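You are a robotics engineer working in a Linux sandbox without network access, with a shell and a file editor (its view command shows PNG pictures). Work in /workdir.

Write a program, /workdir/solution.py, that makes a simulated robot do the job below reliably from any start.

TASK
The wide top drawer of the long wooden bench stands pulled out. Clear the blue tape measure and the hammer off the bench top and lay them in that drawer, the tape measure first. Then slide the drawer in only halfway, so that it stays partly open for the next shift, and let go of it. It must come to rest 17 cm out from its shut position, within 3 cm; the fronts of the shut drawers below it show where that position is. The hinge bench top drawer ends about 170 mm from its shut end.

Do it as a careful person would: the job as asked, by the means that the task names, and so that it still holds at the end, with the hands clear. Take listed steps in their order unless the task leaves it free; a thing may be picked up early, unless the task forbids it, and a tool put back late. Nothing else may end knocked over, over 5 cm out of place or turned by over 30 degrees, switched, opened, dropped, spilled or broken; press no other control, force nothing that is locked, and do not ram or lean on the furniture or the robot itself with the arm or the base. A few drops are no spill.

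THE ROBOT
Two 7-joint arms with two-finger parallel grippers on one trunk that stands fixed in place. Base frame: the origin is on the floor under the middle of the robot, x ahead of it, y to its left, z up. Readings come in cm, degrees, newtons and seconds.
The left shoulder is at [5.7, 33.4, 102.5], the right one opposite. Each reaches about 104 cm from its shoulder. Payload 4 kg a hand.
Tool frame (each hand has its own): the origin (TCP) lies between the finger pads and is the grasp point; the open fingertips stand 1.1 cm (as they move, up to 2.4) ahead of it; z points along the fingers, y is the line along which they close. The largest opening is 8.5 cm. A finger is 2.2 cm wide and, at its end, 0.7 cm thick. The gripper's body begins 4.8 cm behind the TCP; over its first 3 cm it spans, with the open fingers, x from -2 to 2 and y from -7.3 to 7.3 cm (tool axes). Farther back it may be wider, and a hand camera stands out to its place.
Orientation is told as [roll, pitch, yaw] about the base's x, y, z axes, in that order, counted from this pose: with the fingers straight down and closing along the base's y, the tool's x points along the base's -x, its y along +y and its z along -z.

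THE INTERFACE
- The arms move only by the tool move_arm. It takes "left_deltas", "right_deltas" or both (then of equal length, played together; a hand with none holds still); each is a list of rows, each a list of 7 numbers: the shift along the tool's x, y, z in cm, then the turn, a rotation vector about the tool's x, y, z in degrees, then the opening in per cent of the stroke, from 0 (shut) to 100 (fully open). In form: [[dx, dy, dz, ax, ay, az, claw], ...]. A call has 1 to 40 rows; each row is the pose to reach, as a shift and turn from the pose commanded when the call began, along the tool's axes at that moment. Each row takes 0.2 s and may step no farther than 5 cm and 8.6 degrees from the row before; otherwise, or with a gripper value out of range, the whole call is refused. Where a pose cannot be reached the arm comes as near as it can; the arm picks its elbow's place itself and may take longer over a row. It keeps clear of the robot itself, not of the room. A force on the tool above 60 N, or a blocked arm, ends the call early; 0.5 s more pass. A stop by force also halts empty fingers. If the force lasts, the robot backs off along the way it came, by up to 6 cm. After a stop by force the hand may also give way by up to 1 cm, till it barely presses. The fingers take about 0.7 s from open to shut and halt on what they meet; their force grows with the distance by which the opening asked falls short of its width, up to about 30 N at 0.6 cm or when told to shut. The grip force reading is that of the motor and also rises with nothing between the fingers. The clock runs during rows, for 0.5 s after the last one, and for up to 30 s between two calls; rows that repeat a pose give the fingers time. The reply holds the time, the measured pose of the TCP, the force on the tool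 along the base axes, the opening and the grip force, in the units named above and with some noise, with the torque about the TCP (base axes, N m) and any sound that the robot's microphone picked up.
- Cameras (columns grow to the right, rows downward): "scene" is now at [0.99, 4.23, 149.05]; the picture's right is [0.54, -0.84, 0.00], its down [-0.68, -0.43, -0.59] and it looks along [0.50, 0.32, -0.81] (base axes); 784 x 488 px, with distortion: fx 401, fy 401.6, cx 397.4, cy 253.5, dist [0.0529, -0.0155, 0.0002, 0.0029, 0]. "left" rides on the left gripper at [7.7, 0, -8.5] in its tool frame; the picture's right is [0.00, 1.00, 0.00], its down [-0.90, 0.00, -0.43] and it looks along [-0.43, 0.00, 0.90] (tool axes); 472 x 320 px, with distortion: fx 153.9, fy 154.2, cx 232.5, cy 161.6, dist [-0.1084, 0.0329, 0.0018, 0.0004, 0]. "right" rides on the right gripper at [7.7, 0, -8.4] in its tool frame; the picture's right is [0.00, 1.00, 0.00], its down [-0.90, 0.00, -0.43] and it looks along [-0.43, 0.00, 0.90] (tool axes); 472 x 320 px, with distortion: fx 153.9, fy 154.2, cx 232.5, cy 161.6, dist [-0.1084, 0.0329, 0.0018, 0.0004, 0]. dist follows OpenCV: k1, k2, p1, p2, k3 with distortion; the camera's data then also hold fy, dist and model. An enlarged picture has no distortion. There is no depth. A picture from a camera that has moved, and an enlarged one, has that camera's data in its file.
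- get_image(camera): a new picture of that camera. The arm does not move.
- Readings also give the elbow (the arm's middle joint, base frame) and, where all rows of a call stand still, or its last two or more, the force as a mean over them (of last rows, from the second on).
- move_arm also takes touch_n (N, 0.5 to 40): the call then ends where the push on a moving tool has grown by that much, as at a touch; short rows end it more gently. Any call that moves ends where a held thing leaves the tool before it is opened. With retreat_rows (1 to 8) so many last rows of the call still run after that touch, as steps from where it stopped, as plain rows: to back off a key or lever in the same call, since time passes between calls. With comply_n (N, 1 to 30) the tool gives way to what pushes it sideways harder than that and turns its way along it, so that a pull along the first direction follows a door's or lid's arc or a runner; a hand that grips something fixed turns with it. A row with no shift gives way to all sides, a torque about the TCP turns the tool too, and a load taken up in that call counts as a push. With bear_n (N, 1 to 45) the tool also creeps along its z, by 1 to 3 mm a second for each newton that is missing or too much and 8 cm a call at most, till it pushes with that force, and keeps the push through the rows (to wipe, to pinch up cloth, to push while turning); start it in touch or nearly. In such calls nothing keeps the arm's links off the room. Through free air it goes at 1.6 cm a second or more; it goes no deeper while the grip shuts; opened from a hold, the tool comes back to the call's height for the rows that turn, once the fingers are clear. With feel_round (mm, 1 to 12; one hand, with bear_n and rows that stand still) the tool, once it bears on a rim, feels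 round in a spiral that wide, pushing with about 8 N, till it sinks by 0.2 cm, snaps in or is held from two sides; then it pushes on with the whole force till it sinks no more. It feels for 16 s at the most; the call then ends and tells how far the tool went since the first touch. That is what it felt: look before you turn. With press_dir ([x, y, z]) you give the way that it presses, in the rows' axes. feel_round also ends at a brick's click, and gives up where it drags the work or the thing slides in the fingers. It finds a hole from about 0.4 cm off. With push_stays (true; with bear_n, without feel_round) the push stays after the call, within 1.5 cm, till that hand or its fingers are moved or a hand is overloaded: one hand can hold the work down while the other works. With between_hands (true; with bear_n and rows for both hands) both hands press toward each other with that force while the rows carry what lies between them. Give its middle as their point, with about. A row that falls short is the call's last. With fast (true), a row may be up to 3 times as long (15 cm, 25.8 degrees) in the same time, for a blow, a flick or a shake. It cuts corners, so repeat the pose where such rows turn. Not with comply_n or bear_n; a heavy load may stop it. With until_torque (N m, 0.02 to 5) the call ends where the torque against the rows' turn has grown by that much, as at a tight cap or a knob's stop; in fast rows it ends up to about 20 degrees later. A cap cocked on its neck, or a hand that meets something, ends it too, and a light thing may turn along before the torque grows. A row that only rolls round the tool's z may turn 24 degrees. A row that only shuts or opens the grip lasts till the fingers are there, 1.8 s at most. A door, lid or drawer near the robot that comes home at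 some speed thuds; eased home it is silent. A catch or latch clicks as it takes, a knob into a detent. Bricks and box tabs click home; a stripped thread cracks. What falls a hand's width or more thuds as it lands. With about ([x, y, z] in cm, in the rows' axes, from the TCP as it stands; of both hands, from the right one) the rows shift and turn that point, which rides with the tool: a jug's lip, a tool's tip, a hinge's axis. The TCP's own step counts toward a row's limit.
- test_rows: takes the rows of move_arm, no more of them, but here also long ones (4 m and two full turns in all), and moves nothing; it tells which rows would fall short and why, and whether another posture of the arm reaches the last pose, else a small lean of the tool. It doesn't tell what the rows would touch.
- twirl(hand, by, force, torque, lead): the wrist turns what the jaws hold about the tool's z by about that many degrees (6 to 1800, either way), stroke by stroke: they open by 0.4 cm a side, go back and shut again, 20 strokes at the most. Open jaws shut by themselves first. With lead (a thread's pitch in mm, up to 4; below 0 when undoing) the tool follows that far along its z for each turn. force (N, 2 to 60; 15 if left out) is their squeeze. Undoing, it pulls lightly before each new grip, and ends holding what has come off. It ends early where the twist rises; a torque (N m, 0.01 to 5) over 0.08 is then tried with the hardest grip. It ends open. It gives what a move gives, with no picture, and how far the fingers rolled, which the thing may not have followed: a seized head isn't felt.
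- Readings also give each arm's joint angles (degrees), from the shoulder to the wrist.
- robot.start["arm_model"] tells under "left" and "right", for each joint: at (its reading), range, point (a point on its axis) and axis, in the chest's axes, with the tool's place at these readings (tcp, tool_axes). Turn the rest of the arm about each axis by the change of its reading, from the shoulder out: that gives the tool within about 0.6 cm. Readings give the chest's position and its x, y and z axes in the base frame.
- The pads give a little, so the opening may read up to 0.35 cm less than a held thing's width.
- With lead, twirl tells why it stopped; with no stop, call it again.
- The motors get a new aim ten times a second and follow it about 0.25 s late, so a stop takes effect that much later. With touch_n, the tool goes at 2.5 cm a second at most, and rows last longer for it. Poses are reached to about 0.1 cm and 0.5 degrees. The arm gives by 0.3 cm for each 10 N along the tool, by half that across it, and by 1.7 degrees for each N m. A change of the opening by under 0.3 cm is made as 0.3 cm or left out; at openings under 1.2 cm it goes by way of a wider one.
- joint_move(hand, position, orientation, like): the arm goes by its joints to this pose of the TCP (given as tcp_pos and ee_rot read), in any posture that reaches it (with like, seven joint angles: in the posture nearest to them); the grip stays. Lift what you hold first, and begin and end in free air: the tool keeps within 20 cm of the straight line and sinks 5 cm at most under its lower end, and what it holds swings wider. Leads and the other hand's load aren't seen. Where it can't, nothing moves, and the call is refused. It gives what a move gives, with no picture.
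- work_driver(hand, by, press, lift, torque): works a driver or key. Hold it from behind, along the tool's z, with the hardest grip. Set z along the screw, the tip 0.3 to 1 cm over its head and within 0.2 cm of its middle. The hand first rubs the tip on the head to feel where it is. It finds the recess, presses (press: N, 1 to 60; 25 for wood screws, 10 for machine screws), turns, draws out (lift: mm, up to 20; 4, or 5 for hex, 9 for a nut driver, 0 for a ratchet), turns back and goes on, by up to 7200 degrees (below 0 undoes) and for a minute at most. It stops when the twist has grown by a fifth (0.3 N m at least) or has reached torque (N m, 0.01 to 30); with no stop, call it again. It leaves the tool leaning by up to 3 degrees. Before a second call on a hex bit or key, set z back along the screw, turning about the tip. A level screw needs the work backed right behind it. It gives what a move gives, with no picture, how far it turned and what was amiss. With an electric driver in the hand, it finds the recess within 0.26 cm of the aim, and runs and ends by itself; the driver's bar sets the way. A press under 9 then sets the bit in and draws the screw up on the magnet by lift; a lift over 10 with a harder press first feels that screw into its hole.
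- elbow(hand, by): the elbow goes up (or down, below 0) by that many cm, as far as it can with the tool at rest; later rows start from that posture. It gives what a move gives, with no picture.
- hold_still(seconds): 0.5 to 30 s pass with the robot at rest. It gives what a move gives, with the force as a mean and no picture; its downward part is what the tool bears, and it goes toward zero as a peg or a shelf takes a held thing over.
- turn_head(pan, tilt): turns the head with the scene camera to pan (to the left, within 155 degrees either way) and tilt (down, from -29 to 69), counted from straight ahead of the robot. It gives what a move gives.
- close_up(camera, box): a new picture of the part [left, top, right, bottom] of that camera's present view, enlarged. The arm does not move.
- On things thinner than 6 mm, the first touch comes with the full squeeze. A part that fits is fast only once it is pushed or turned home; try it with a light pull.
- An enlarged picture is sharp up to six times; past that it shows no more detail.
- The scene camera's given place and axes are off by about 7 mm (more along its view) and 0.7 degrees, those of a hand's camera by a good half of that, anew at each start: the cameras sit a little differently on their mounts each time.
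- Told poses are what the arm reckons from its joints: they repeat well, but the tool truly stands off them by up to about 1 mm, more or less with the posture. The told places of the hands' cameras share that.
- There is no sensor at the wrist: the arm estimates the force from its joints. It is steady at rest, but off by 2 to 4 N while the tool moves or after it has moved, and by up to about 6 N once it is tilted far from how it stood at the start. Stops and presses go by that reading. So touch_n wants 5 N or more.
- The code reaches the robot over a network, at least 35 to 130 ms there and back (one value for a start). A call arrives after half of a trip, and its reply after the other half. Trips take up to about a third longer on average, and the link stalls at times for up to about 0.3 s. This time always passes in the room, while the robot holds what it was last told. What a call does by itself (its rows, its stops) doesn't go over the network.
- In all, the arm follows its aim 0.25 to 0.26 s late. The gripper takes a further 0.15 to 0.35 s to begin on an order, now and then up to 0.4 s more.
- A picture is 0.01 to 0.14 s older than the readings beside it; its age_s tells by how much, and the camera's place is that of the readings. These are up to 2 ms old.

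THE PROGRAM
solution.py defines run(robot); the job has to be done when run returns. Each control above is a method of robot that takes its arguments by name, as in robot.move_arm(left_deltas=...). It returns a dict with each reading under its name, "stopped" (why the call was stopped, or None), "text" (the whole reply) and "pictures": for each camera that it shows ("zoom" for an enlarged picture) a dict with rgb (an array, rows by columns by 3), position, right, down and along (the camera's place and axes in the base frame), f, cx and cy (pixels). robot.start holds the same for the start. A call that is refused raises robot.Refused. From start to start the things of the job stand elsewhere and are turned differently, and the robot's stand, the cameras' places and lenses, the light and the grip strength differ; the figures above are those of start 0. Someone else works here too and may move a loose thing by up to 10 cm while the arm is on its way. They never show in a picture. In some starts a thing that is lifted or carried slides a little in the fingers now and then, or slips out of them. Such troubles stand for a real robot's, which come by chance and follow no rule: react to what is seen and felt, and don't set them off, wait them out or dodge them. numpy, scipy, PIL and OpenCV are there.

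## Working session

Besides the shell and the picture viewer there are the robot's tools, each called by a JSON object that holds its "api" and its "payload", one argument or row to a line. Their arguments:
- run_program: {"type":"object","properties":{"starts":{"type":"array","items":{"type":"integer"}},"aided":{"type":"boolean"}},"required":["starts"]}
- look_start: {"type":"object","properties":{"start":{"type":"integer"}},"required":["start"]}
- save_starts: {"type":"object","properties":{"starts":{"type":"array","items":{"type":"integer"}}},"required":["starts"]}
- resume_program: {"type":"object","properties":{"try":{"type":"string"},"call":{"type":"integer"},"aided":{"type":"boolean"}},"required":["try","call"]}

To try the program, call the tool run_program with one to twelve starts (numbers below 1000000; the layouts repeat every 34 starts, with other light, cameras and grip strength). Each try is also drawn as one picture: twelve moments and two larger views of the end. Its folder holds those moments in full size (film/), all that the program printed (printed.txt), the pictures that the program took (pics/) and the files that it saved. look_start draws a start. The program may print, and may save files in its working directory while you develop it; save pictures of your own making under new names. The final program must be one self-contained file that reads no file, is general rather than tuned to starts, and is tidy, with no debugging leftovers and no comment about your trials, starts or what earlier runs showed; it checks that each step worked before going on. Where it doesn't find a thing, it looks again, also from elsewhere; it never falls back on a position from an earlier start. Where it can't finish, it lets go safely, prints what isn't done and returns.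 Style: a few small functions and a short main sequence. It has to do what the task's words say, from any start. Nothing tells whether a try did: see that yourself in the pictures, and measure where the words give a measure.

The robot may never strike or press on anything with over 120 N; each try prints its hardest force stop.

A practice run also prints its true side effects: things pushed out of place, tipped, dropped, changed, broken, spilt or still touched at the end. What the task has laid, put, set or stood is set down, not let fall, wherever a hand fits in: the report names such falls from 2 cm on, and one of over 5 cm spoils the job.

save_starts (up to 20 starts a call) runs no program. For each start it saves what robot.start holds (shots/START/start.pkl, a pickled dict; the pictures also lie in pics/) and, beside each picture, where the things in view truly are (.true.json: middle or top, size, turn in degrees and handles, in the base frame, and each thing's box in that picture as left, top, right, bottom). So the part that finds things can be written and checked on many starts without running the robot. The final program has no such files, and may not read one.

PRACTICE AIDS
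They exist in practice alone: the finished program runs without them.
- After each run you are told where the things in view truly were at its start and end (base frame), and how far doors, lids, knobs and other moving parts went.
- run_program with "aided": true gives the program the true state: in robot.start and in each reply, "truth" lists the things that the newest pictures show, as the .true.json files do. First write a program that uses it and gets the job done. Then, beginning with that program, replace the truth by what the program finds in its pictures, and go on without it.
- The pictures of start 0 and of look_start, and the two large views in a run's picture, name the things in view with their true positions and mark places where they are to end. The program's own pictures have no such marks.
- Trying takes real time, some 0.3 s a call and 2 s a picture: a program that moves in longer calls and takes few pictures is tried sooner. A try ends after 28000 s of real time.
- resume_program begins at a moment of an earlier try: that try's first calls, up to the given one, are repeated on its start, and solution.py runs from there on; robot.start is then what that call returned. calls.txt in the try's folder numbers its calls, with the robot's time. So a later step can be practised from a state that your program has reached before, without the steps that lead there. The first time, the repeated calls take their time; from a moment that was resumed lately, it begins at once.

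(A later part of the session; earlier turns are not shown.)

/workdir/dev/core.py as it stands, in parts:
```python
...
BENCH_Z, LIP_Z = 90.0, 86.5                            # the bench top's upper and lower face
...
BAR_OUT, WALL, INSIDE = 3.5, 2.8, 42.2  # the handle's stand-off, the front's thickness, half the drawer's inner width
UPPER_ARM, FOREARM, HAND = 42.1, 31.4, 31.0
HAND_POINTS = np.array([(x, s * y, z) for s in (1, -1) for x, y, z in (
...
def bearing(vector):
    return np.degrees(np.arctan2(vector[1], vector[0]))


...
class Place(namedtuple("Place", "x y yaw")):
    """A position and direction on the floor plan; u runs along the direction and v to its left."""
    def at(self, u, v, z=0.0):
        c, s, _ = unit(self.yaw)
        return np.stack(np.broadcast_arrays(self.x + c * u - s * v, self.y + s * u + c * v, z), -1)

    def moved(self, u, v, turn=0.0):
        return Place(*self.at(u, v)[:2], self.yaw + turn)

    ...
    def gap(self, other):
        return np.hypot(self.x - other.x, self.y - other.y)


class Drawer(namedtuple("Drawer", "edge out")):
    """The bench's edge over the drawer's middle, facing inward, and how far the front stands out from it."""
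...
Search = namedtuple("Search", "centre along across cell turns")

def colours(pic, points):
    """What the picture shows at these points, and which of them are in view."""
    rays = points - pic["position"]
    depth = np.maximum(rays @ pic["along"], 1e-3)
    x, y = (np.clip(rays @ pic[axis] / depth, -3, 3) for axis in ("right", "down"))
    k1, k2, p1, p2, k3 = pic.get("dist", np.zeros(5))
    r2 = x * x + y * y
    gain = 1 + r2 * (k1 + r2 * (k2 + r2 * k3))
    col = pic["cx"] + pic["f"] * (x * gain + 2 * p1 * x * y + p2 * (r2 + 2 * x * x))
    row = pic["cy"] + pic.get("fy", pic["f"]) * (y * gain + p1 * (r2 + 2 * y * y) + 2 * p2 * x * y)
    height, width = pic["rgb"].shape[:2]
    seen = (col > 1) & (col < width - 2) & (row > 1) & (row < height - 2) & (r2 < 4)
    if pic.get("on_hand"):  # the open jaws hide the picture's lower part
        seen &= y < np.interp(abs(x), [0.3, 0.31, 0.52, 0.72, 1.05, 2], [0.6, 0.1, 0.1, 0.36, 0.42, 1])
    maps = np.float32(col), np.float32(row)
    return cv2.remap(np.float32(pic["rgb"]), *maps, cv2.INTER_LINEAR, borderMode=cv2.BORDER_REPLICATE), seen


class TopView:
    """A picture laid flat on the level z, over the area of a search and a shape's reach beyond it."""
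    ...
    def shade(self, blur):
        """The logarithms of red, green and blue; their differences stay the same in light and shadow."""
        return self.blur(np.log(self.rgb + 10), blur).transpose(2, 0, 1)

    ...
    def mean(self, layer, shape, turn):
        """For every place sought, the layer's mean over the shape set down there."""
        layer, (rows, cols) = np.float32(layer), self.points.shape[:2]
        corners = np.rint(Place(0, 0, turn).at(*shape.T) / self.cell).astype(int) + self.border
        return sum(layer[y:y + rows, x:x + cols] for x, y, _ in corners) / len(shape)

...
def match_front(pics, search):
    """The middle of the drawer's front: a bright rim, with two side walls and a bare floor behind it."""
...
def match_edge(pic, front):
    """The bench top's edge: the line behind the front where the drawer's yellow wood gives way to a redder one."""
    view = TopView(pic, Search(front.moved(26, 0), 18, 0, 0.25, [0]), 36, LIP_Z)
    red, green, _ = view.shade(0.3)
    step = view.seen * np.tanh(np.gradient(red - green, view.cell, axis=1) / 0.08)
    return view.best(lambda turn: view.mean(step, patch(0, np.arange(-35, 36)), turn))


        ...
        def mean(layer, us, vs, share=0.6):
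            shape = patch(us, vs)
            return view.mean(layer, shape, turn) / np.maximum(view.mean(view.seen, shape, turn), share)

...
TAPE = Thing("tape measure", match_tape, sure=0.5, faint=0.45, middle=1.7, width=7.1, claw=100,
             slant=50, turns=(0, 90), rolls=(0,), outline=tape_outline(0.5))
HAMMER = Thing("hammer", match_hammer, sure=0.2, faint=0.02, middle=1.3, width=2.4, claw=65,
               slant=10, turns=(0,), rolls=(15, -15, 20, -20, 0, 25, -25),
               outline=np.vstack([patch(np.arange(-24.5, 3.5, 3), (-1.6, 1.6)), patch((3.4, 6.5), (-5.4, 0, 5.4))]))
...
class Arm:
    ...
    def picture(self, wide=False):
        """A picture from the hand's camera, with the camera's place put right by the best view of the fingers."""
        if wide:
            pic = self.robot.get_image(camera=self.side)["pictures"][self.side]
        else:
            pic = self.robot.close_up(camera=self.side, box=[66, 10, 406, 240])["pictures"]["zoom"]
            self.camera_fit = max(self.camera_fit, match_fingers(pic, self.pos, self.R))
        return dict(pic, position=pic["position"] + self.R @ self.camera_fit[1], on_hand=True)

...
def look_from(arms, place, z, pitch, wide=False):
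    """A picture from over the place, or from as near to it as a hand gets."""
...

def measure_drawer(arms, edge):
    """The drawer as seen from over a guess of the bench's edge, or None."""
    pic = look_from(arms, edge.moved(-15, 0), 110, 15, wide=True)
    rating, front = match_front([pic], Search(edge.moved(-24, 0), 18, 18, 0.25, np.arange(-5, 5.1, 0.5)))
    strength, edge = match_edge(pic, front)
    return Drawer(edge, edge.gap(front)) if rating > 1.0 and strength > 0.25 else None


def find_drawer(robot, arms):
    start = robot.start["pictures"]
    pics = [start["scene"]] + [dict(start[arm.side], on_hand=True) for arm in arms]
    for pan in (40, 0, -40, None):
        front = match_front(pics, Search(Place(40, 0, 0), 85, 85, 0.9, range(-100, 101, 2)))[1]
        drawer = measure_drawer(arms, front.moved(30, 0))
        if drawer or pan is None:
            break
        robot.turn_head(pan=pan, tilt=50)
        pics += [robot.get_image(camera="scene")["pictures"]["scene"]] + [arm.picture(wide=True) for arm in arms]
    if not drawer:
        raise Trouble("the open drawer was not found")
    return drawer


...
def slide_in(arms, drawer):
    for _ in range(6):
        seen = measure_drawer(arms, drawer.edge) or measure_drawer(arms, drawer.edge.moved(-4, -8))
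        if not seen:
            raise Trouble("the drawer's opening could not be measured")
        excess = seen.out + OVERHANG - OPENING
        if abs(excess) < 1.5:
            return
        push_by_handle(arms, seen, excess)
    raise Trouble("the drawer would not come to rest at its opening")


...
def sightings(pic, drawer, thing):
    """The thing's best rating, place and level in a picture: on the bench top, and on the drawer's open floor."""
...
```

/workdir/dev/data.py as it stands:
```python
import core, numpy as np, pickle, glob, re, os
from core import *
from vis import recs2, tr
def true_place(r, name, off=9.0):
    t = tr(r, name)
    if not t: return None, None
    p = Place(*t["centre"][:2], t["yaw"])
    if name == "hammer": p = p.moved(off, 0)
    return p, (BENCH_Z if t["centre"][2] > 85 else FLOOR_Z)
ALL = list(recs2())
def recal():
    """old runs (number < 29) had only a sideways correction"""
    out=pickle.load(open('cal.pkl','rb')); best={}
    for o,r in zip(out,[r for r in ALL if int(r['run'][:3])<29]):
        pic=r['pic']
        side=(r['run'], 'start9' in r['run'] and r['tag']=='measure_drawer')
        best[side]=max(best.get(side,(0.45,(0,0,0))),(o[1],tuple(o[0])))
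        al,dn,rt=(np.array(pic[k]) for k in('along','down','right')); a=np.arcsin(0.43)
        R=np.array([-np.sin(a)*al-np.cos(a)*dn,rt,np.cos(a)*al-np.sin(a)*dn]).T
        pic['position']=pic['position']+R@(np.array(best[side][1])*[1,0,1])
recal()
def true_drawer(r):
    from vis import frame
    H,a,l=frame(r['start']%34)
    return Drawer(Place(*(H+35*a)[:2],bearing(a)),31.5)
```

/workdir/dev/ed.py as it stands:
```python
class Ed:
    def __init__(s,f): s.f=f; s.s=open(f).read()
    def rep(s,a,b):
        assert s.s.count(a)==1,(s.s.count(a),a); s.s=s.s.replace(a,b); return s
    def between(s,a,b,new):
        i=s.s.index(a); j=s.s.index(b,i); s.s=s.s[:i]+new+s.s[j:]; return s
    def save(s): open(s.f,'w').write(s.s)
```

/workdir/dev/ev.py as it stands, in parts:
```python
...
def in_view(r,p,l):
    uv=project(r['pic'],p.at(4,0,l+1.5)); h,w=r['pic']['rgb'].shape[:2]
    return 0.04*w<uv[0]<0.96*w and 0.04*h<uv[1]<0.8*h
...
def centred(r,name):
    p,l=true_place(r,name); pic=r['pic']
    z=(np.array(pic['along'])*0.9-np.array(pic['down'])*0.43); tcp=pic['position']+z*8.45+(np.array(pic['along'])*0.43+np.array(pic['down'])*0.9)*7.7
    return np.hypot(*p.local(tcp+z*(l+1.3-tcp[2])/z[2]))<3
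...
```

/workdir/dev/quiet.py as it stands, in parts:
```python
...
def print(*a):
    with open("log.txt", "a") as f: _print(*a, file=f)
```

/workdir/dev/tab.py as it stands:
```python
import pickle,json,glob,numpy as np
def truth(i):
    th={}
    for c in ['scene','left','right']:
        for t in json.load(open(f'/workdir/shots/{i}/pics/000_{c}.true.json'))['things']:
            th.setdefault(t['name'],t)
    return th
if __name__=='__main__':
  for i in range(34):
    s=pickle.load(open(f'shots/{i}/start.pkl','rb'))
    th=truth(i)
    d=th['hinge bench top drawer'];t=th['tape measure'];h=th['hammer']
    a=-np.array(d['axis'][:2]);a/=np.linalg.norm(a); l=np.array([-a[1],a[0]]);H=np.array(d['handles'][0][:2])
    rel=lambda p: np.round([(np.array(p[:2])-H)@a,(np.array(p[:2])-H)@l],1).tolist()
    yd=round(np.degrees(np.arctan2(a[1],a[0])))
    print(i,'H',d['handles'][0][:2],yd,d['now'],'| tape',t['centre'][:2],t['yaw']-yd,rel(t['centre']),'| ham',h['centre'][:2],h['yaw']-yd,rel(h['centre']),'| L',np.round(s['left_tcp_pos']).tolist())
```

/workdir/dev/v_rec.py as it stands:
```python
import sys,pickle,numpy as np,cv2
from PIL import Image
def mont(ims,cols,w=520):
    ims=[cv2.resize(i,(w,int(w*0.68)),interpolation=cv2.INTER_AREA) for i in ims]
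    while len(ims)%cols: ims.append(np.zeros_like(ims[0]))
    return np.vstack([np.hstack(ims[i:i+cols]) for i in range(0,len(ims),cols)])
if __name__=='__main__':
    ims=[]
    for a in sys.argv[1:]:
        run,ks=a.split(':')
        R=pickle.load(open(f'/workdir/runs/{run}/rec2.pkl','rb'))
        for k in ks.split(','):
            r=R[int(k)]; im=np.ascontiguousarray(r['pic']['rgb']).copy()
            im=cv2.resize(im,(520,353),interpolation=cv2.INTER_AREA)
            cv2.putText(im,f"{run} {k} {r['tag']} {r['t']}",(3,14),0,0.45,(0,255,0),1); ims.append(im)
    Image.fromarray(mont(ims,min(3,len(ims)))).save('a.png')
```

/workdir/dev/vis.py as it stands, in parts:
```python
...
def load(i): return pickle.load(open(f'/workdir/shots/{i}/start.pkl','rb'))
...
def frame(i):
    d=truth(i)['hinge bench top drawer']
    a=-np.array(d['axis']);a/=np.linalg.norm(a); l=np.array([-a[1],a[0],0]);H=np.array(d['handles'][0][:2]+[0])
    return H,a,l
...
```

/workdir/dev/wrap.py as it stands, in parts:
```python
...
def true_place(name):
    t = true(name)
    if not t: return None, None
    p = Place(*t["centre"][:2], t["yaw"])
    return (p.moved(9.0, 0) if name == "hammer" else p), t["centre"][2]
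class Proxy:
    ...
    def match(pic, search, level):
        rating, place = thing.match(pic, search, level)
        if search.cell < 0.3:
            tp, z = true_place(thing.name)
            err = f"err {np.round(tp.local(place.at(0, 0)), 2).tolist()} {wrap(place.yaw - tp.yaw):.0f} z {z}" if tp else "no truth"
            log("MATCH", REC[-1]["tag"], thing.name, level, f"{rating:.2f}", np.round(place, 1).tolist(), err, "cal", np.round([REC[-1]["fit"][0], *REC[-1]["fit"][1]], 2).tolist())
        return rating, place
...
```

```bash
cd /workdir/dev; cat > t_wb.py <<'E'
from ev import *
rows=[]
for r in ALL:
    if r['tag'] not in('seek','pick4.5'): continue
    p,l=true_place(r,'hammer')
    if p is None or not in_view(r,p,l): continue
    if r['tag']=='pick4.5' and not (r['thing']=='hammer' and centred(r,'hammer')): continue
    pic=r['pic']
    c,s=colours(pic,p.at(np.arange(-23,2,2)[None],np.array([-.8,0,.8])[:,None],l+1.4))
    if s.mean()<0.2: continue
    L=np.log(c+10);h=np.median((L[...,0]-L[...,2])[s])
    v=TopView(pic,Search(p,1,1,0.35,[0]),25,l+1.4);red,_,blue=v.shade(0.15);g=np.median((red-blue)[v.seen])
    A=np.log(pic['rgb']+10.);g2=np.median((A[...,0]-A[...,2])[:200])
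    g3=np.percentile((A[...,0]-A[...,2]),65)
    rows.append((r['start'],r['tag']=='seek',l,h,g,g2,g3))
R=np.array(rows,float)
for tag in (1,0):
    for l in (90,73.2):
        m=(R[:,1]==tag)&(R[:,2]==l)
        if m.sum():
            pc=lambda x:np.percentile(x,[0,5,50,95,100]).round(2)
            print(tag,l,m.sum(),'handle',pc(R[m,3]),'view',pc(R[m,4]),'h-view',pc(R[m,3]-R[m,4]),'h-pic',pc(R[m,3]-R[m,5]),'h-p65',pc(R[m,3]-R[m,6]))
print(sorted((round(np.median(R[R[:,0]==s,5]),2),int(s)) for s in set(R[:,0])))
E
python t_wb.py; python - <<'E'
import glob,numpy as np
from PIL import Image
out=[]
for d in sorted(glob.glob('/workdir/runs/03[689]*')):
    f=sorted(glob.glob(d+'/pics/*zoom.png'))[0]
    A=np.log(np.array(Image.open(f).convert('RGB'))+10.)[:200]
    out.append((round(float(np.median(A[...,0]-A[...,2])),2),round(float(np.median(A[...,0]-A[...,1])),2),round(float(np.exp(np.median(A[...,1]))-10)),d[-4:]))
print(sorted(out))
E
```

```text
1 90 230 handle [0.34 0.38 0.48 0.57 0.63] view [0.34 0.34 0.43 0.52 0.53] h-view [-0.    0.02  0.06  0.1   0.12] h-pic [0.   0.03 0.06 0.1  0.12] h-p65 [-0.    0.02  0.06  0.09  0.12]
1 73.2 82 handle [0.31 0.33 0.41 0.49 0.57] view [0.29 0.3  0.38 0.46 0.49] h-view [-0.05 -0.    0.03  0.07  0.1 ] h-pic [-0.08 -0.04  0.01  0.04  0.1 ] h-p65 [-0.09 -0.06 -0.03  0.01  0.06]
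0 90 75 handle [0.18 0.25 0.41 0.55 0.61] view [0.29 0.33 0.41 0.51 0.52] h-view [-0.16 -0.13  0.    0.09  0.12] h-pic [-0.19 -0.17 -0.01  0.1   0.12] h-p65 [-0.21 -0.18 -0.02  0.08  0.09]
[(np.float64(0.34), 3), (np.float64(0.34), 9), (np.float64(0.35), 6), (np.float64(0.35), 33), (np.float64(0.38), 2), (np.float64(0.38), 5), (np.float64(0.38), 14), (np.float64(0.38), 23), (np.float64(0.38), 41), (np.float64(0.38), 56), (np.float64(0.39), 1), (np.float64(0.39), 19), (np.float64(0.4), 12), (np.float64(0.4), 27), (np.float64(0.4), 43), (np.float64(0.41), 21), (np.float64(0.41), 30), (np.float64(0.42), 10), (np.float64(0.42), 26), (np.float64(0.42), 29), (np.float64(0.43), 22), (np.float64(0.43), 25), (np.float64(0.43), 34), (np.float64(0.43), 37), (np.float64(0.43), 40), (np.float64(0.43), 1028), (np.float64(0.44), 13), (np.float64(0.45), 7), (np.float64(0.45), 17), (np.float64(0.46), 18), (np.float64(0.46), 28), (np.float64(0.46), 31), (np.float64(0.46), 32), (np.float64(0.47), 24), (np.float64(0.49), 4), (np.float64(0.49), 11), (np.float64(0.49), 15), (np.float64(0.49), 44), (np.float64(0.5), 8), (np.float64(0.5), 20), (np.float64(0.52), 0), (np.float64(0.52), 16), (np.float64(0.52), 1037)]
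[(0.18, -0.03, 144, '2064'), (0.31, 0.09, 149, '2070'), (0.33, 0.13, 117, '2068'), (0.34, 0.12, 143, '2050'), (0.35, 0.13, 111, '2041'), (0.36, 0.11, 110, '2069'), (0.38, 0.12, 148, '2054'), (0.39, 0.12, 130, '1032'), (0.39, 0.14, 128, '2066'), (0.39, 0.14, 130, '2044'), (0.39, 0.14, 145, '2065'), (0.39, 0.15, 138, '1035'), (0.4, 0.12, 121, '2043'), (0.4, 0.14, 99, '1036'), (0.41, 0.12, 96, '2051'), (0.41, 0.13, 121, '1038'), (0.42, 0.15, 125, '2055'), (0.43, 0.14, 154, '1028'), (0.43, 0.15, 104, '1031'), (0.44, 0.14, 124, '1043'), (0.44, 0.16, 140, '2060'), (0.45, 0.17, 133, '2067'), (0.46, 0.15, 131, '2049'), (0.46, 0.16, 106, '1033'), (0.48, 0.18, 104, '1041'), (0.49, 0.19, 111, '2057'), (0.49, 0.19, 116, '1039'), (0.49, 0.2, 111, '2040'), (0.51, 0.17, 115, '2047'), (0.51, 0.17, 144, '2042'), (0.51, 0.2, 111, '2048'), (0.52, 0.2, 109, '1037'), (0.52, 0.21, 99, '1040'), (0.54, 0.19, 141, '2045'), (0.57, 0.23, 94, '2062'), (0.58, 0.2, 123, '2046')]
```

```bash
cd /workdir/dev; cp core.py core_v2.py; python - <<'E'
from ed import Ed
Ed('core.py').rep('''def colours(pic, points):''','''def balanced(rgb):
    """A picture with the camera's colour cast taken out, going by the wood that fills most of it."""
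    red, _, blue = np.log(rgb + 10.0).transpose(2, 0, 1)
    return rgb * np.exp((WOOD_WARMTH - np.percentile(red - blue, 65)) * np.array([0.5, 0, -0.5]))


def colours(pic, points):''').rep('''return dict(pic, position=pic["position"] + self.R @ self.camera_fit[1], on_hand=True)''',
'''return dict(pic, rgb=balanced(pic["rgb"]), position=pic["position"] + self.R @ self.camera_fit[1], on_hand=True)''').rep(
'''UPPER_ARM, FOREARM, HAND =''','''WOOD_WARMTH = 0.45                     # the logarithm of red over blue for the bench's wood
UPPER_ARM, FOREARM, HAND =''').save()
E
awk 'length>120' core.py
cat > t_deg.py <<'E'
from ev import *
import cv2
def deg(rgb,mode,i):
    x=np.float32(rgb);rng=np.random.default_rng(i)
    if mode=='blue': x=x*[0.82,1,1.2]
    if mode=='red': x=x*[1.18,1,0.83]
    if mode=='green': x=x*[0.88,1.1,0.88]
    if mode=='dark': x=x*0.5+rng.normal(0,2,x.shape)
    if mode=='bright': x=x*1.45
    if mode=='blur': x=cv2.GaussianBlur(x,(0,0),1.3)
    if mode=='grain': x=x+rng.normal(0,7,x.shape)
    return np.uint8(np.clip(x,0,255))
def one(a):
    i,name,mode,bal=a;r=ALL[i];th=HAMMER if name=='hammer' else TAPE
    rgb=deg(r['pic']['rgb'],mode,i);pic=dict(r['pic'],rgb=balanced(rgb) if bal else rgb);p,l=true_place(r,name)
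    if r['tag']=='seek':
        t=f=0
        for s,q,level in sightings(pic,true_drawer(r),th):
            if level==l and p.gap(q)<2.5: t=s
            else: f=max(f,s)
        return t,f
    s,q=th.match(pic,Search(p.moved(0.4,-0.3,1.5),3,3,0.12,[0]),l)
    return s,p.gap(q)
def pickset(name,tag):
    seen=set();keep=[]
    for i,r in enumerate(ALL):
        if r['tag']!=tag or r['thing']!=name: continue
        p,l=true_place(r,name)
        if p is None or not in_view(r,p,l): continue
        if tag!='seek' and not centred(r,name): continue
        if tag=='seek' and (r['pic']['position'][2]>121)!=(l==BENCH_Z): continue
        k=(r['start'],l)
        if k not in seen: seen.add(k);keep.append(i)
    return keep
if __name__=='__main__':
  with Pool(2) as P:
    for name in ('hammer','tape measure'):
        F,C=pickset(name,'seek')[::3],pickset(name,'pick4.5');print(name,len(F),len(C))
        for mode,bal in [(m.split(':')[0],':' not in m) for m in sys.argv[1:]]:
            A=np.array(P.map(one,[(i,name,mode,bal) for i in F]));B=np.array(P.map(one,[(i,name,mode,bal) for i in C]))
            print(f"  {mode:7}{bal:d} far true",np.percentile(A[:,0],[0,10,50]).round(2),'false',A[:,1].max().round(2),'| close',np.percentile(B[:,0],[0,10,50]).round(2),'gap',np.percentile(B[:,1],[50,90,100]).round(1),flush=True)
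E
time python t_deg.py none:0 none blue:0 blue red green dark bright blur grain
```

```text
hammer 29 37
  none   0 far true [0.24 0.26 0.36] false 0.09 | close [0.01 0.06 0.16] gap [0.4 0.7 1.9]
  none   1 far true [0.26 0.27 0.36] false 0.09 | close [0.01 0.07 0.17] gap [0.4 0.7 1.9]
  blue   0 far true [0.   0.   0.02] false 0.05 | close [0.   0.   0.03] gap [0.4 0.8 1.8]
  blue   1 far true [0.25 0.26 0.36] false 0.09 | close [0.01 0.07 0.17] gap [0.4 0.7 1.9]
  red    1 far true [0.25 0.26 0.37] false 0.09 | close [0.01 0.07 0.18] gap [0.4 0.7 1.9]
  green  1 far true [0.26 0.27 0.36] false 0.09 | close [0.01 0.07 0.17] gap [0.4 0.7 1.9]
  dark   1 far true [0.23 0.25 0.33] false 0.1 | close [0.02 0.08 0.17] gap [0.4 0.7 0.9]
  bright 1 far true [0.2  0.24 0.36] false 0.07 | close [0.01 0.06 0.15] gap [0.4 0.7 1.9]
  blur   1 far true [0.   0.18 0.25] false 0.25 | close [0.01 0.07 0.15] gap [0.3 0.7 2. ]
  grain  1 far true [0.17 0.21 0.27] false 0.06 | close [0.02 0.07 0.15] gap [0.4 0.6 0.8]
tape measure 28 37
  none   0 far true [0.68 0.71 0.79] false 0.09 | close [0.72 0.75 0.78] gap [0.2 0.3 0.4]
  none   1 far true [0.68 0.71 0.79] false 0.1 | close [0.72 0.75 0.78] gap [0.2 0.3 0.4]
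  blue   0 far true [0.71 0.73 0.8 ] false 0.1 | close [0.73 0.76 0.8 ] gap [0.2 0.3 0.4]
  blue   1 far true [0.68 0.71 0.8 ] false 0.1 | close [0.72 0.75 0.79] gap [0.2 0.3 0.4]
  red    1 far true [0.68 0.71 0.79] false 0.1 | close [0.72 0.75 0.79] gap [0.2 0.3 0.4]
  green  1 far true [0.67 0.7  0.78] false 0.09 | close [0.71 0.74 0.78] gap [0.2 0.3 0.4]
  dark   1 far true [0.61 0.64 0.72] false 0.1 | close [0.64 0.67 0.71] gap [0.2 0.4 0.4]
  bright 1 far true [0.51 0.7  0.8 ] false 0.1 | close [0.52 0.67 0.8 ] gap [0.2 0.3 0.4]
  blur   1 far true [0.59 0.6  0.7 ] false 0.09 | close [0.69 0.73 0.76] gap [0.2 0.4 0.4]
  grain  1 far true [0.68 0.7  0.79] false 0.11 | close [0.72 0.75 0.79] gap [0.2 0.3 0.4]
real	4m42.407s
user	8m24.302s
sys	0m9.427s
```

```bash
cd /workdir/dev; cat > t_deg2.py <<'E'
from t_deg import *
def fr(a):
    i,mode=a;r=ALL[i];e=true_drawer(r).edge;pic=dict(r['pic'],rgb=balanced(deg(r['pic']['rgb'],mode,i)))
    s,f=match_front([pic],Search(e.moved(-24,0),18,18,0.25,np.arange(-2,2.1,0.5)));k,ed=match_edge(pic,f)
    d=tr(r,'hinge bench top drawer')
    return s,k,ed.gap(f)+1.5-d['now'],d['now']
with Pool(2) as P:
    idx=[i for i,r in enumerate(ALL) if r['tag']=='measure_drawer' and int(r['run'][:3])>=29 and tr(r,'hinge bench top drawer')][::4];print(len(idx))
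    for mode in 'none blue red green dark bright blur grain'.split():
        A=np.array(P.map(fr,[(i,mode) for i in idx]));m=A[:,3]<25
        print(f"{mode:7} front",np.percentile(A[:,0],[0,10,50]).round(2),'edge',np.percentile(A[:,1],[0,10,50]).round(2),'err open',A[~m,2].min().round(1),A[~m,2].max().round(1),'half',A[m,2].min().round(1),A[m,2].max().round(1),flush=True)
    F=pickset('hammer','seek')[::3]
    for i,o in zip(F,P.map(one,[(i,'hammer','blur',1) for i in F])):
        if o[0]<0.2:
            r=ALL[i];p,l=true_place(r,'hammer');pic=dict(r['pic'],rgb=balanced(deg(r['pic']['rgb'],'blur',i)))
            print(r['run'],r['k'],np.round(o,2),np.round(p,1),l,[(round(float(s),2),np.round(q,1).tolist(),lv) for s,q,lv in sightings(pic,true_drawer(r),HAMMER)])
E
time python t_deg2.py
```

```text
32
none    front [0.99 1.44 1.71] edge [0.44 0.55 0.6 ] err open -1.0 1.0 half -0.5 0.3
blue    front [0.99 1.44 1.7 ] edge [0.44 0.55 0.6 ] err open -1.0 1.0 half -0.5 0.3
red     front [0.99 1.43 1.67] edge [0.44 0.55 0.6 ] err open -1.0 1.0 half -0.5 0.1
green   front [0.99 1.44 1.7 ] edge [0.46 0.54 0.59] err open -1.0 1.0 half -0.5 0.3
dark    front [0.97 1.43 1.71] edge [0.41 0.52 0.58] err open -1.0 1.0 half -0.5 0.3
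bright  front [0.97 1.23 1.56] edge [0.19 0.32 0.57] err open -23.5 1.5 half -0.8 0.1
blur    front [1.   1.39 1.65] edge [0.37 0.49 0.55] err open -1.0 1.2 half -0.5 0.3
grain   front [0.96 1.42 1.7 ] edge [0.42 0.52 0.58] err open -0.8 1.2 half -0.5 0.3
011_start10 12 [0.18 0.  ] [ 49.1  56.3 -90. ] 73.2 [(0.0, [60.2, 30.4, 233.0], 90.0), (0.18, [49.6, 56.4, 265.5], 73.2)]
011_start2 8 [0.2 0. ] [ 48.1  58.4 -89. ] 73.2 [(0.0, [60.3, 25.6, 237.5], 90.0), (0.2, [48.0, 58.2, 270.5], 73.2)]
011_start8 8 [0.19 0.  ] [ 48.5  57.3 -90. ] 73.2 [(0.0, [60.3, 23.4, 234.5], 90.0), (0.19, [48.6, 56.9, 268.0], 73.2)]
012_start24 11 [0.19 0.  ] [ 45.5  54.2 -90. ] 73.2 [(0.0, [61.1, 49.9, 172.5], 90.0), (0.19, [45.8, 54.4, 266.5], 73.2)]
029_start28 9 [0.   0.25] [  37.    54.9 -104. ] 73.2 [(0.0, [55.5, 30.5, 228.5], 90.0), (0.25, [31.8, 55.8, 270.5], 73.2)]
029_start30 6 [0.15 0.  ] [ 45.9  65.7 -91. ] 73.2 [(0.0, [61.0, 24.5, 237.5], 90.0), (0.15, [46.1, 65.5, 268.0], 73.2)]
037_start31 8 [0.17 0.  ] [ 45.5  66.6 -90. ] 73.2 [(0.0, [59.8, 26.1, 237.5], 90.0), (0.17, [45.7, 66.5, 268.0], 73.2)]
real	1m9.381s
user	1m56.017s
sys	0m4.039s
```

{"api": "save_starts", "payload": {
  "starts": [3000,3001,3002,3003,3004,3005,3006,3007,3008,3009,3010,3011,3012,3013,3014,3015,3016,3017,3018,3019]
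}}

```text
shots/3000: start.pkl, pics/000_scene.true.json, pics/000_right.true.json, pics/000_left.true.json
shots/3001: start.pkl, pics/000_scene.true.json, pics/000_right.true.json, pics/000_left.true.json
shots/3002: start.pkl, pics/000_scene.true.json, pics/000_right.true.json, pics/000_left.true.json
shots/3003: start.pkl, pics/000_scene.true.json, pics/000_right.true.json, pics/000_left.true.json
shots/3004: start.pkl, pics/000_scene.true.json, pics/000_right.true.json, pics/000_left.true.json
shots/3005: start.pkl, pics/000_scene.true.json, pics/000_right.true.json, pics/000_left.true.json
shots/3006: start.pkl, pics/000_scene.true.json, pics/000_right.true.json, pics/000_left.true.json
shots/3007: start.pkl, pics/000_scene.true.json, pics/000_right.true.json, pics/000_left.true.json
shots/3008: start.pkl, pics/000_scene.true.json, pics/000_right.true.json, pics/000_left.true.json
shots/3009: start.pkl, pics/000_scene.true.json, pics/000_right.true.json, pics/000_left.true.json
shots/3010: start.pkl, pics/000_scene.true.json, pics/000_right.true.json, pics/000_left.true.json
shots/3011: start.pkl, pics/000_scene.true.json, pics/000_right.true.json, pics/000_left.true.json
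shots/3012: start.pkl, pics/000_scene.true.json, pics/000_right.true.json, pics/000_left.true.json
shots/3013: start.pkl, pics/000_scene.true.json, pics/000_right.true.json, pics/000_left.true.json
shots/3014: start.pkl, pics/000_scene.true.json, pics/000_right.true.json, pics/000_left.true.json
shots/3015: start.pkl, pics/000_scene.true.json, pics/000_right.true.json, pics/000_left.true.json
shots/3016: start.pkl, pics/000_scene.true.json, pics/000_right.true.json, pics/000_left.true.json
shots/3017: start.pkl, pics/000_scene.true.json, pics/000_right.true.json, pics/000_left.true.json
shots/3018: start.pkl, pics/000_scene.true.json, pics/000_right.true.json, pics/000_left.true.json
shots/3019: start.pkl, pics/000_scene.true.json, pics/000_right.true.json, pics/000_left.true.json
```

```bash
cd /workdir/dev; cat > t_survey.py <<'E'
import pickle,glob,numpy as np,cv2,sys
from core import *
from vis import frame
rows=[]
for f in glob.glob('../shots/*/start.pkl'):
    n=int(f.split('/')[-2]);s=pickle.load(open(f,'rb'));H,a,l=frame(n%34);e=Place(*(H+35*a)[:2],bearing(a))
    for cam in ('left','right','scene'):
        pic=dict(s['pictures'][cam],on_hand=cam!='scene')
        c,seen=colours(pic,e.at(np.arange(1,22.)[:,None],np.arange(-70,40.)[None],90))
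        if seen.sum()<150: continue
        L=np.log(c[seen]+10);w=L[:,0]-L[:,2]
        m=c[seen][w>np.percentile(w,40)];med=np.median(m,0)
        g=np.float32(pic['rgb'][...,1]);hp=g-cv2.GaussianBlur(g,(0,0),1.5)
        rows.append((n,cam,*med,np.log((med[0]+10)/(med[2]+10)),np.median(abs(hp)),np.percentile(abs(hp),99.5)/med[1]))
for cam in ('left','right','scene'):
    R=[r for r in rows if r[1]==cam];print(cam,len(R))
    for k,nm in ((2,'red'),(5,'warm'),(6,'grain'),(7,'sharp')):
        S=sorted(R,key=lambda r:r[k]);print('  ',nm,[(r[0],round(float(r[k]),2)) for r in S[:4]],round(float(S[len(S)//2][k]),2),[(r[0],round(float(r[k]),2)) for r in S[-4:]])
E
python t_survey.py
```

```text
left 94
   red [(3007, 100.63), (36, 115.75), (3016, 116.34), (3003, 122.06)] 157.94 [(3006, 204.33), (3011, 209.46), (48, 210.57), (0, 220.14)]
   warm [(3012, 0.29), (3007, 0.29), (47, 0.33), (77, 0.34)] 0.47 [(145, 0.57), (3002, 0.57), (3001, 0.6), (57, 0.62)]
   grain [(30, 0.95), (50, 1.01), (43, 1.03), (61, 1.03)] 1.52 [(3006, 2.12), (51, 2.13), (52, 2.15), (67, 2.48)]
   sharp [(3017, 0.14), (54, 0.15), (55, 0.16), (61, 0.16)] 0.28 [(57, 0.42), (52, 0.43), (145, 0.44), (18, 0.46)]
right 94
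   red [(3009, 127.5), (101, 137.99), (16, 140.88), (61, 141.96)] 182.86 [(17, 230.82), (0, 235.22), (3006, 245.17), (10, 253.09)]
   warm [(53, 0.28), (37, 0.29), (3018, 0.3), (3005, 0.31)] 0.41 [(16, 0.57), (3001, 0.58), (20, 0.6), (3009, 0.66)]
   grain [(36, 0.87), (135, 0.89), (3013, 0.91), (28, 0.91)] 1.41 [(3014, 2.13), (51, 2.19), (18, 2.21), (3015, 2.37)]
   sharp [(10, 0.13), (42, 0.15), (111, 0.15), (54, 0.15)] 0.22 [(145, 0.33), (61, 0.34), (3011, 0.35), (16, 0.37)]
scene 94
   red [(28, 104.06), (51, 126.45), (3007, 133.79), (65, 133.85)] 158.39 [(0, 206.26), (19, 209.57), (48, 212.22), (33, 251.33)]
   warm [(33, 0.21), (53, 0.24), (3007, 0.26), (3005, 0.26)] 0.45 [(3015, 0.58), (15, 0.58), (50, 0.59), (24, 0.63)]
   grain [(31, 0.82), (65, 0.83), (3019, 0.9), (51, 0.91)] 1.23 [(60, 1.96), (45, 2.05), (67, 2.11), (39, 2.12)]
   sharp [(0, 0.2), (31, 0.21), (60, 0.22), (29, 0.22)] 0.31 [(24, 0.39), (64, 0.39), (43, 0.4), (25, 0.42)]
```

```bash
cd /workdir/dev; cat > t_deg3.py <<'E'
from t_deg import *
from PIL import Image
from v_rec import mont
def bright(rgb,target):
    g=target/np.percentile(rgb[:160,:,0],70);return np.uint8(np.clip(rgb*g,0,255))
def fr(a):
    i,target=a;r=ALL[i];e=true_drawer(r).edge;pic=dict(r['pic'],rgb=balanced(bright(r['pic']['rgb'],target)))
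    s,f=match_front([pic],Search(e.moved(-24,0),18,18,0.25,np.arange(-1,1.1,0.5)));k,ed=match_edge(pic,f)
    d=tr(r,'hinge bench top drawer')
    return s,k,ed.gap(f)+1.5-d['now'],d['now']
idx=[i for i,r in enumerate(ALL) if r['tag']=='measure_drawer' and int(r['run'][:3])>=29 and tr(r,'hinge bench top drawer')]
if __name__=='__main__':
  print('p70 red',np.percentile([np.percentile(ALL[i]['pic']['rgb'][:160,:,0],70) for i in idx],[0,10,50,90,100]))
  idx=idx[::4]
  with Pool(2) as P:
    for t in (220,240,260,280):
        A=np.array(P.map(fr,[(i,t) for i in idx]));m=A[:,3]<25
        print(f"{t} front",np.percentile(A[:,0],[0,10,50]).round(2),'edge',np.percentile(A[:,1],[0,10,50]).round(2),'bad',(abs(A[:,2])>1.6).sum(),A[abs(A[:,2])>1.6].round(2).tolist()[:4],flush=True)
    k=np.argsort(-abs(A[:,2]))[:2]
    Image.fromarray(mont([bright(ALL[idx[j]]['pic']['rgb'],t) for j in k for t in(180,270)],2)).save('a.png')
E
python t_deg3.py
```

```text
p70 red [145.  170.4 191.  221.4 255. ]
220 front [0.99 1.44 1.71] edge [0.44 0.55 0.6 ] bad 0 []
240 front [0.98 1.42 1.69] edge [0.45 0.55 0.6 ] bad 0 []
260 front [0.96 1.38 1.64] edge [0.44 0.55 0.62] bad 0 []
280 front [0.92 1.35 1.59] edge [0.42 0.45 0.6 ] bad 0 []
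```

View /workdir/dev/a.png

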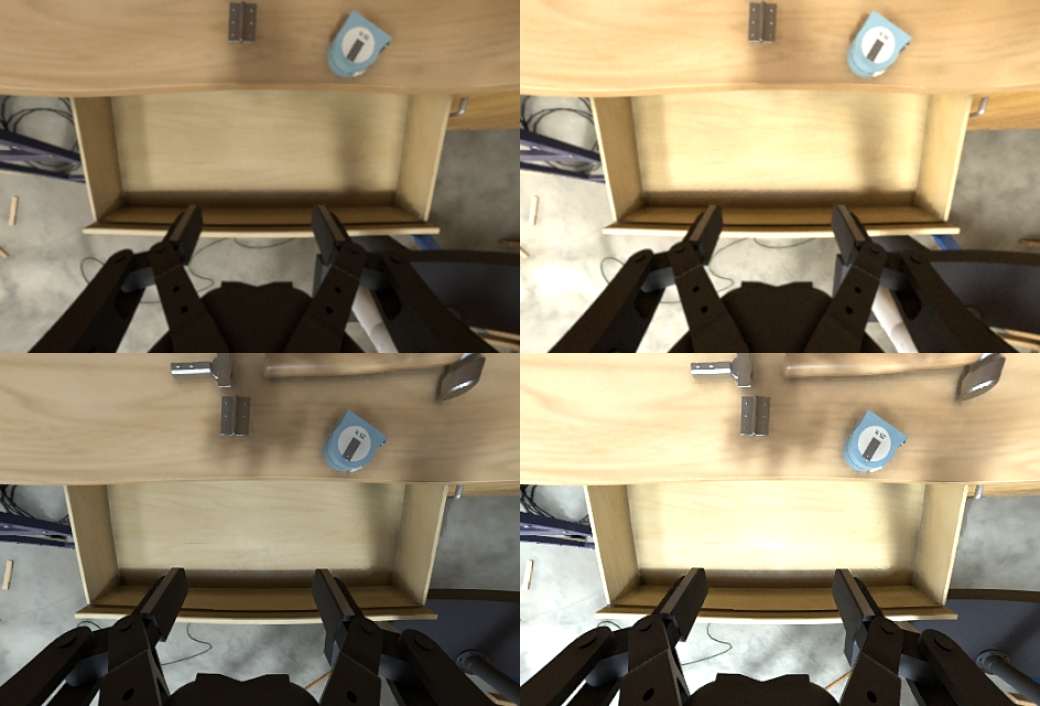

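```bash
cd /workdir/dev; python - <<'E'
from ed import Ed
Ed('core.py').between('def measure_drawer','def find_drawer','''def measure_drawer(arms, guess):
    """The drawer as seen from over a guess of the bench's edge, or else from a little beside it; None if unseen."""
    for near in (guess, guess.moved(-4, -8)):
        pic = look_from(arms, near.moved(-15, 0), 110, 15, wide=True)
        rating, front = match_front([pic], Search(near.moved(-24, 0), 18, 18, 0.25, np.arange(-5, 5.1, 0.5)))
        strength, edge = match_edge(pic, front)
        if rating > 1.0 and strength > 0.25:
            return Drawer(edge, edge.gap(front))
    return None


''').rep("measure_drawer(arms, drawer.edge) or measure_drawer(arms, drawer.edge.moved(-4, -8))","measure_drawer(arms, drawer.edge)").save()
E
awk 'length>120' core.py; cat core.py wrap.py > ../solution.py
```

```text
(no output)
```

{"api": "run_program", "payload": {
  "starts": [2064,3007,3012,3006,3001,3,3017,3035],
  "aided": true
}}

```text
start 2064: the program ran to its end; ended at 173 s after 73 calls; force stops 0; side effects: none; picture: runs/041_start2064/film.png
truly, at the start (base frame, cm): tape measure middle [64.8, 46.6, 91.7], turned -120.0 degrees; hinge bench top drawer inside top [57.5, 62.0, 73.2], turned -90.0 degrees; hammer middle [78.0, 33.2, 91.6], turned -84.0 degrees; hinge bench top drawer middle [51.3, 62.0, 75.7], slid to 33.0 (shut 0.0, open 42.9); steel cup hinge middle [69.9, 10.0, 90.8], turned 153.0 degrees; steel cup hinge middle [70.1, -15.9, 90.8], turned 46.0 degrees; steel butt hinge middle [75.0, -5.0, 90.4], turned 47.0 degrees
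truly, at the end (base frame, cm): tape measure middle [57.9, 34.1, 74.9], turned -120.0 degrees; hammer middle [63.5, 71.4, 74.8], turned -75.0 degrees; hinge bench top drawer middle [66.9, 62.0, 75.7], slid to 17.46 (shut 0.0, open 42.9); steel butt hinge middle [70.0, 65.0, 90.4], turned 177.0 degrees; steel cup hinge middle [77.0, 70.1, 90.8], turned 91.0 degrees
truly, parts that move: hinge bench top drawer slides from 0 (shut) to 429 (open) mm: 330 at the start, 174.6 to 330 on the way, 174.6 at the end; hinge bench third drawer slides from 0 (shut) to 429 (open) mm: 0 at the start, 0 to 0 on the way, 0 at the end
The hammer slipped from the hand; looking where it came to lie.
The hammer slipped from the hand; looking where it came to lie.
The hammer slipped from the hand; looking where it came to lie.

start 3007: the program ran to its end; ended at 118 s after 46 calls; force stops 0; side effects: none; picture: runs/041_start3007/film.png
truly, at the start (base frame, cm): tape measure middle [69.8, 51.6, 91.7], turned -120.0 degrees; hinge bench top drawer inside top [62.5, 67.0, 73.2], turned -90.0 degrees; hammer middle [81.4, 38.2, 91.6], turned -90.0 degrees; hinge bench top drawer middle [56.3, 67.0, 75.7], slid to 33.0 (shut 0.0, open 42.9)
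truly, at the end (base frame, cm): tape measure middle [63.1, 34.5, 74.9], turned -119.0 degrees; hammer middle [66.2, 59.9, 74.8], turned -89.0 degrees; hinge bench top drawer middle [71.9, 67.0, 75.7], slid to 17.43 (shut 0.0, open 42.9); steel butt hinge middle [75.0, 70.0, 90.4], turned 177.0 degrees; steel cup hinge middle [82.0, 75.1, 90.8], turned 91.0 degrees
truly, parts that move: hinge bench top drawer slides from 0 (shut) to 429 (open) mm: 330 at the start, 174.3 to 330 on the way, 174.3 at the end; hinge bench third drawer slides from 0 (shut) to 429 (open) mm: 0 at the start, 0 to 0 on the way, 0 at the end

start 3012: the program ran to its end; ended at 122 s after 47 calls; force stops 0; side effects: none; picture: runs/041_start3012/film.png
truly, at the start (base frame, cm): tape measure middle [54.8, 56.6, 91.7], turned -120.0 degrees; hinge bench top drawer inside top [47.5, 72.0, 73.2], turned -90.0 degrees; hammer middle [67.8, 40.7, 91.6], turned -90.0 degrees; hinge bench top drawer middle [41.3, 72.0, 75.7], slid to 33.0 (shut 0.0, open 42.9); steel cup hinge middle [60.1, -5.9, 90.8], turned 46.0 degrees; steel butt hinge middle [65.0, 5.0, 90.4], turned 47.0 degrees; steel cup hinge middle [59.9, 20.0, 90.8], turned 153.0 degrees
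truly, at the end (base frame, cm): tape measure middle [51.3, 48.5, 74.9], turned -119.0 degrees; hammer middle [52.0, 88.9, 74.8], turned -75.0 degrees; hinge bench top drawer middle [56.8, 72.0, 75.7], slid to 17.53 (shut 0.0, open 42.9); steel butt hinge middle [60.0, 75.0, 90.4], turned 177.0 degrees; steel cup hinge middle [67.0, 80.1, 90.8], turned 91.0 degrees
truly, parts that move: hinge bench top drawer slides from 0 (shut) to 429 (open) mm: 330 at the start, 175.3 to 330 on the way, 175.3 at the end; hinge bench third drawer slides from 0 (shut) to 429 (open) mm: 0 at the start, 0 to 0 on the way, 0 at the end; first drawer slide inner rail slides from 0 (shut) to 280 (open) mm: 0 at the start, 0 to 0 on the way, 0 at the end

start 3006: the program ran to its end; ended at 151 s after 58 calls; force stops 0; side effects: none; picture: runs/041_start3006/film.png
truly, at the start (base frame, cm): tape measure middle [64.8, 46.6, 91.7], turned -120.0 degrees; hinge bench top drawer inside top [57.5, 62.0, 73.2], turned -90.0 degrees; hammer middle [69.7, 21.0, 91.5], turned -1.0 degrees; hinge bench top drawer middle [51.3, 62.0, 75.7], slid to 33.0 (shut 0.0, open 42.9); steel cup hinge middle [69.9, 10.0, 90.8], turned 153.0 degrees; steel cup hinge middle [70.1, -15.9, 90.8], turned 46.0 degrees; steel butt hinge middle [75.0, -5.0, 90.4], turned 47.0 degrees
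truly, at the end (base frame, cm): tape measure middle [59.0, 34.5, 74.9], turned -118.0 degrees; hammer middle [62.4, 63.5, 74.8], turned -74.0 degrees; hinge bench top drawer middle [67.2, 62.0, 75.7], slid to 17.13 (shut 0.0, open 42.9); steel butt hinge middle [70.0, 65.0, 90.4], turned 177.0 degrees; steel cup hinge middle [77.0, 70.1, 90.8], turned 91.0 degrees
truly, parts that move: hinge bench top drawer slides from 0 (shut) to 429 (open) mm: 330 at the start, 171.3 to 330 on the way, 171.3 at the end; hinge bench third drawer slides from 0 (shut) to 429 (open) mm: 0 at the start, 0 to 0 on the way, 0 at the end

start 3001: the program ran to its end; ended at 148 s after 51 calls; force stops 0; side effects: none; picture: runs/041_start3001/film.png
truly, at the start (base frame, cm): tape measure middle [71.7, -12.9, 91.7], turned -165.0 degrees; hinge bench top drawer inside top [77.4, 3.2, 73.2], turned -135.0 degrees; hammer middle [58.6, -32.5, 91.5], turned -44.0 degrees; hinge bench top drawer middle [73.0, 7.6, 75.7], slid to 33.0 (shut 0.0, open 42.9); steel cup hinge middle [49.4, -42.3, 90.8], turned 108.0 degrees
truly, at the end (base frame, cm): tape measure middle [57.6, -22.8, 74.9], turned -164.0 degrees; hammer middle [75.1, -5.1, 74.8], turned -134.0 degrees; hinge bench top drawer middle [84.6, -4.0, 75.7], slid to 16.66 (shut 0.0, open 42.9); steel cup hinge middle [31.3, -60.8, 90.8], turned 1.0 degrees; steel butt hinge middle [42.4, -56.6, 90.4], turned 2.0 degrees; steel butt hinge middle [88.4, -3.5, 90.4], turned 132.0 degrees; steel cup hinge middle [49.4, -42.3, 90.8], turned 108.0 degrees; steel cup hinge middle [97.0, -4.8, 90.8], turned 46.0 degrees; steel cup hinge middle [48.0, -72.0, 90.8], turned 141.0 degrees
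truly, parts that move: hinge bench top drawer slides from 0 (shut) to 429 (open) mm: 330 at the start, 166.6 to 330.2 on the way, 166.6 at the end; hinge bench third drawer slides from 0 (shut) to 429 (open) mm: 0 at the start, 0 to 0 on the way, 0 at the end

start 3: the program ran to its end; ended at 136 s after 52 calls; force stops 0; side effects: none; picture: runs/041_start3/film.png
truly, at the start (base frame, cm): tape measure middle [54.8, 56.6, 91.7], turned -120.0 degrees; hinge bench top drawer inside top [47.5, 72.0, 73.2], turned -90.0 degrees; hammer middle [67.6, 54.9, 91.6], turned -88.0 degrees; hinge bench top drawer middle [41.3, 72.0, 75.7], slid to 33.0 (shut 0.0, open 42.9); steel cup hinge middle [60.1, -5.9, 90.8], turned 46.0 degrees; steel cup hinge middle [59.9, 20.0, 90.8], turned 153.0 degrees; steel butt hinge middle [65.0, 5.0, 90.4], turned 47.0 degrees; steel cup hinge middle [79.8, -2.0, 90.8], turned -174.0 degrees
truly, at the end (base frame, cm): tape measure middle [50.9, 52.3, 74.9], turned -120.0 degrees; hammer middle [51.2, 92.7, 74.8], turned -74.0 degrees; hinge bench top drawer middle [57.2, 72.0, 75.7], slid to 17.15 (shut 0.0, open 42.9); steel butt hinge middle [60.0, 75.0, 90.4], turned 177.0 degrees; steel cup hinge middle [67.0, 80.1, 90.8], turned 91.0 degrees
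truly, parts that move: hinge bench top drawer slides from 0 (shut) to 429 (open) mm: 330 at the start, 171.5 to 330 on the way, 171.5 at the end; hinge bench third drawer slides from 0 (shut) to 429 (open) mm: 0 at the start, 0 to 0 on the way, 0 at the end; first drawer slide inner rail slides from 0 (shut) to 280 (open) mm: 0 at the start, 0 to 0 on the way, 0 at the end

start 3017: the program ran to its end; ended at 141 s after 53 calls; force stops 0; side effects: none; picture: runs/041_start3017/film.png
truly, at the start (base frame, cm): tape measure middle [59.8, 51.6, 91.7], turned -120.0 degrees; hinge bench top drawer inside top [52.5, 67.0, 73.2], turned -90.0 degrees; hammer middle [73.0, 41.1, 91.6], turned -93.0 degrees; hinge bench top drawer middle [46.3, 67.0, 75.7], slid to 33.0 (shut 0.0, open 42.9); steel cup hinge middle [64.9, 15.0, 90.8], turned 153.0 degrees; steel cup hinge middle [65.1, -10.9, 90.8], turned 46.0 degrees; steel butt hinge middle [70.0, 0.0, 90.4], turned 47.0 degrees; steel butt hinge middle [65.0, 70.0, 90.4], turned 177.0 degrees
truly, at the end (base frame, cm): tape measure middle [56.8, 38.5, 74.9], turned -121.0 degrees; hammer middle [57.5, 75.3, 74.8], turned -76.0 degrees; hinge bench top drawer middle [62.3, 67.0, 75.7], slid to 17.03 (shut 0.0, open 42.9); steel butt hinge middle [65.0, 70.0, 90.4], turned 177.0 degrees; steel cup hinge middle [72.0, 75.1, 90.8], turned 91.0 degrees
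truly, parts that move: hinge bench top drawer slides from 0 (shut) to 429 (open) mm: 330 at the start, 170.3 to 330 on the way, 170.3 at the end; hinge bench third drawer slides from 0 (shut) to 429 (open) mm: 0 at the start, 0 to 0 on the way, 0 at the end

start 3035: the program ran to its end; ended at 149 s after 51 calls; force stops 0; side effects: none; picture: runs/041_start3035/film.png
truly, at the start (base frame, cm): tape measure middle [71.7, -12.9, 91.7], turned -165.0 degrees; hinge bench top drawer inside top [77.4, 3.2, 73.2], turned -135.0 degrees; hammer middle [58.6, -32.5, 91.5], turned -44.0 degrees; hinge bench top drawer middle [73.0, 7.6, 75.7], slid to 33.0 (shut 0.0, open 42.9); steel cup hinge middle [49.4, -42.3, 90.8], turned 108.0 degrees
truly, at the end (base frame, cm): tape measure middle [56.5, -22.6, 74.9], turned -179.0 degrees; hammer middle [75.3, -1.6, 74.8], turned -105.0 degrees; hinge bench top drawer middle [84.2, -3.6, 75.7], slid to 17.21 (shut 0.0, open 42.9); steel cup hinge middle [31.3, -60.8, 90.8], turned 1.0 degrees; steel butt hinge middle [42.4, -56.6, 90.4], turned 2.0 degrees; steel butt hinge middle [88.4, -3.5, 90.4], turned 132.0 degrees; steel cup hinge middle [49.4, -42.3, 90.8], turned 108.0 degrees; steel cup hinge middle [97.0, -4.8, 90.8], turned 46.0 degrees; steel cup hinge middle [48.0, -72.0, 90.8], turned 141.0 degrees
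truly, parts that move: hinge bench top drawer slides from 0 (shut) to 429 (open) mm: 330 at the start, 172.1 to 330.6 on the way, 172.1 at the end; hinge bench third drawer slides from 0 (shut) to 429 (open) mm: 0 at the start, 0 to 0 on the way, 0 at the end
```

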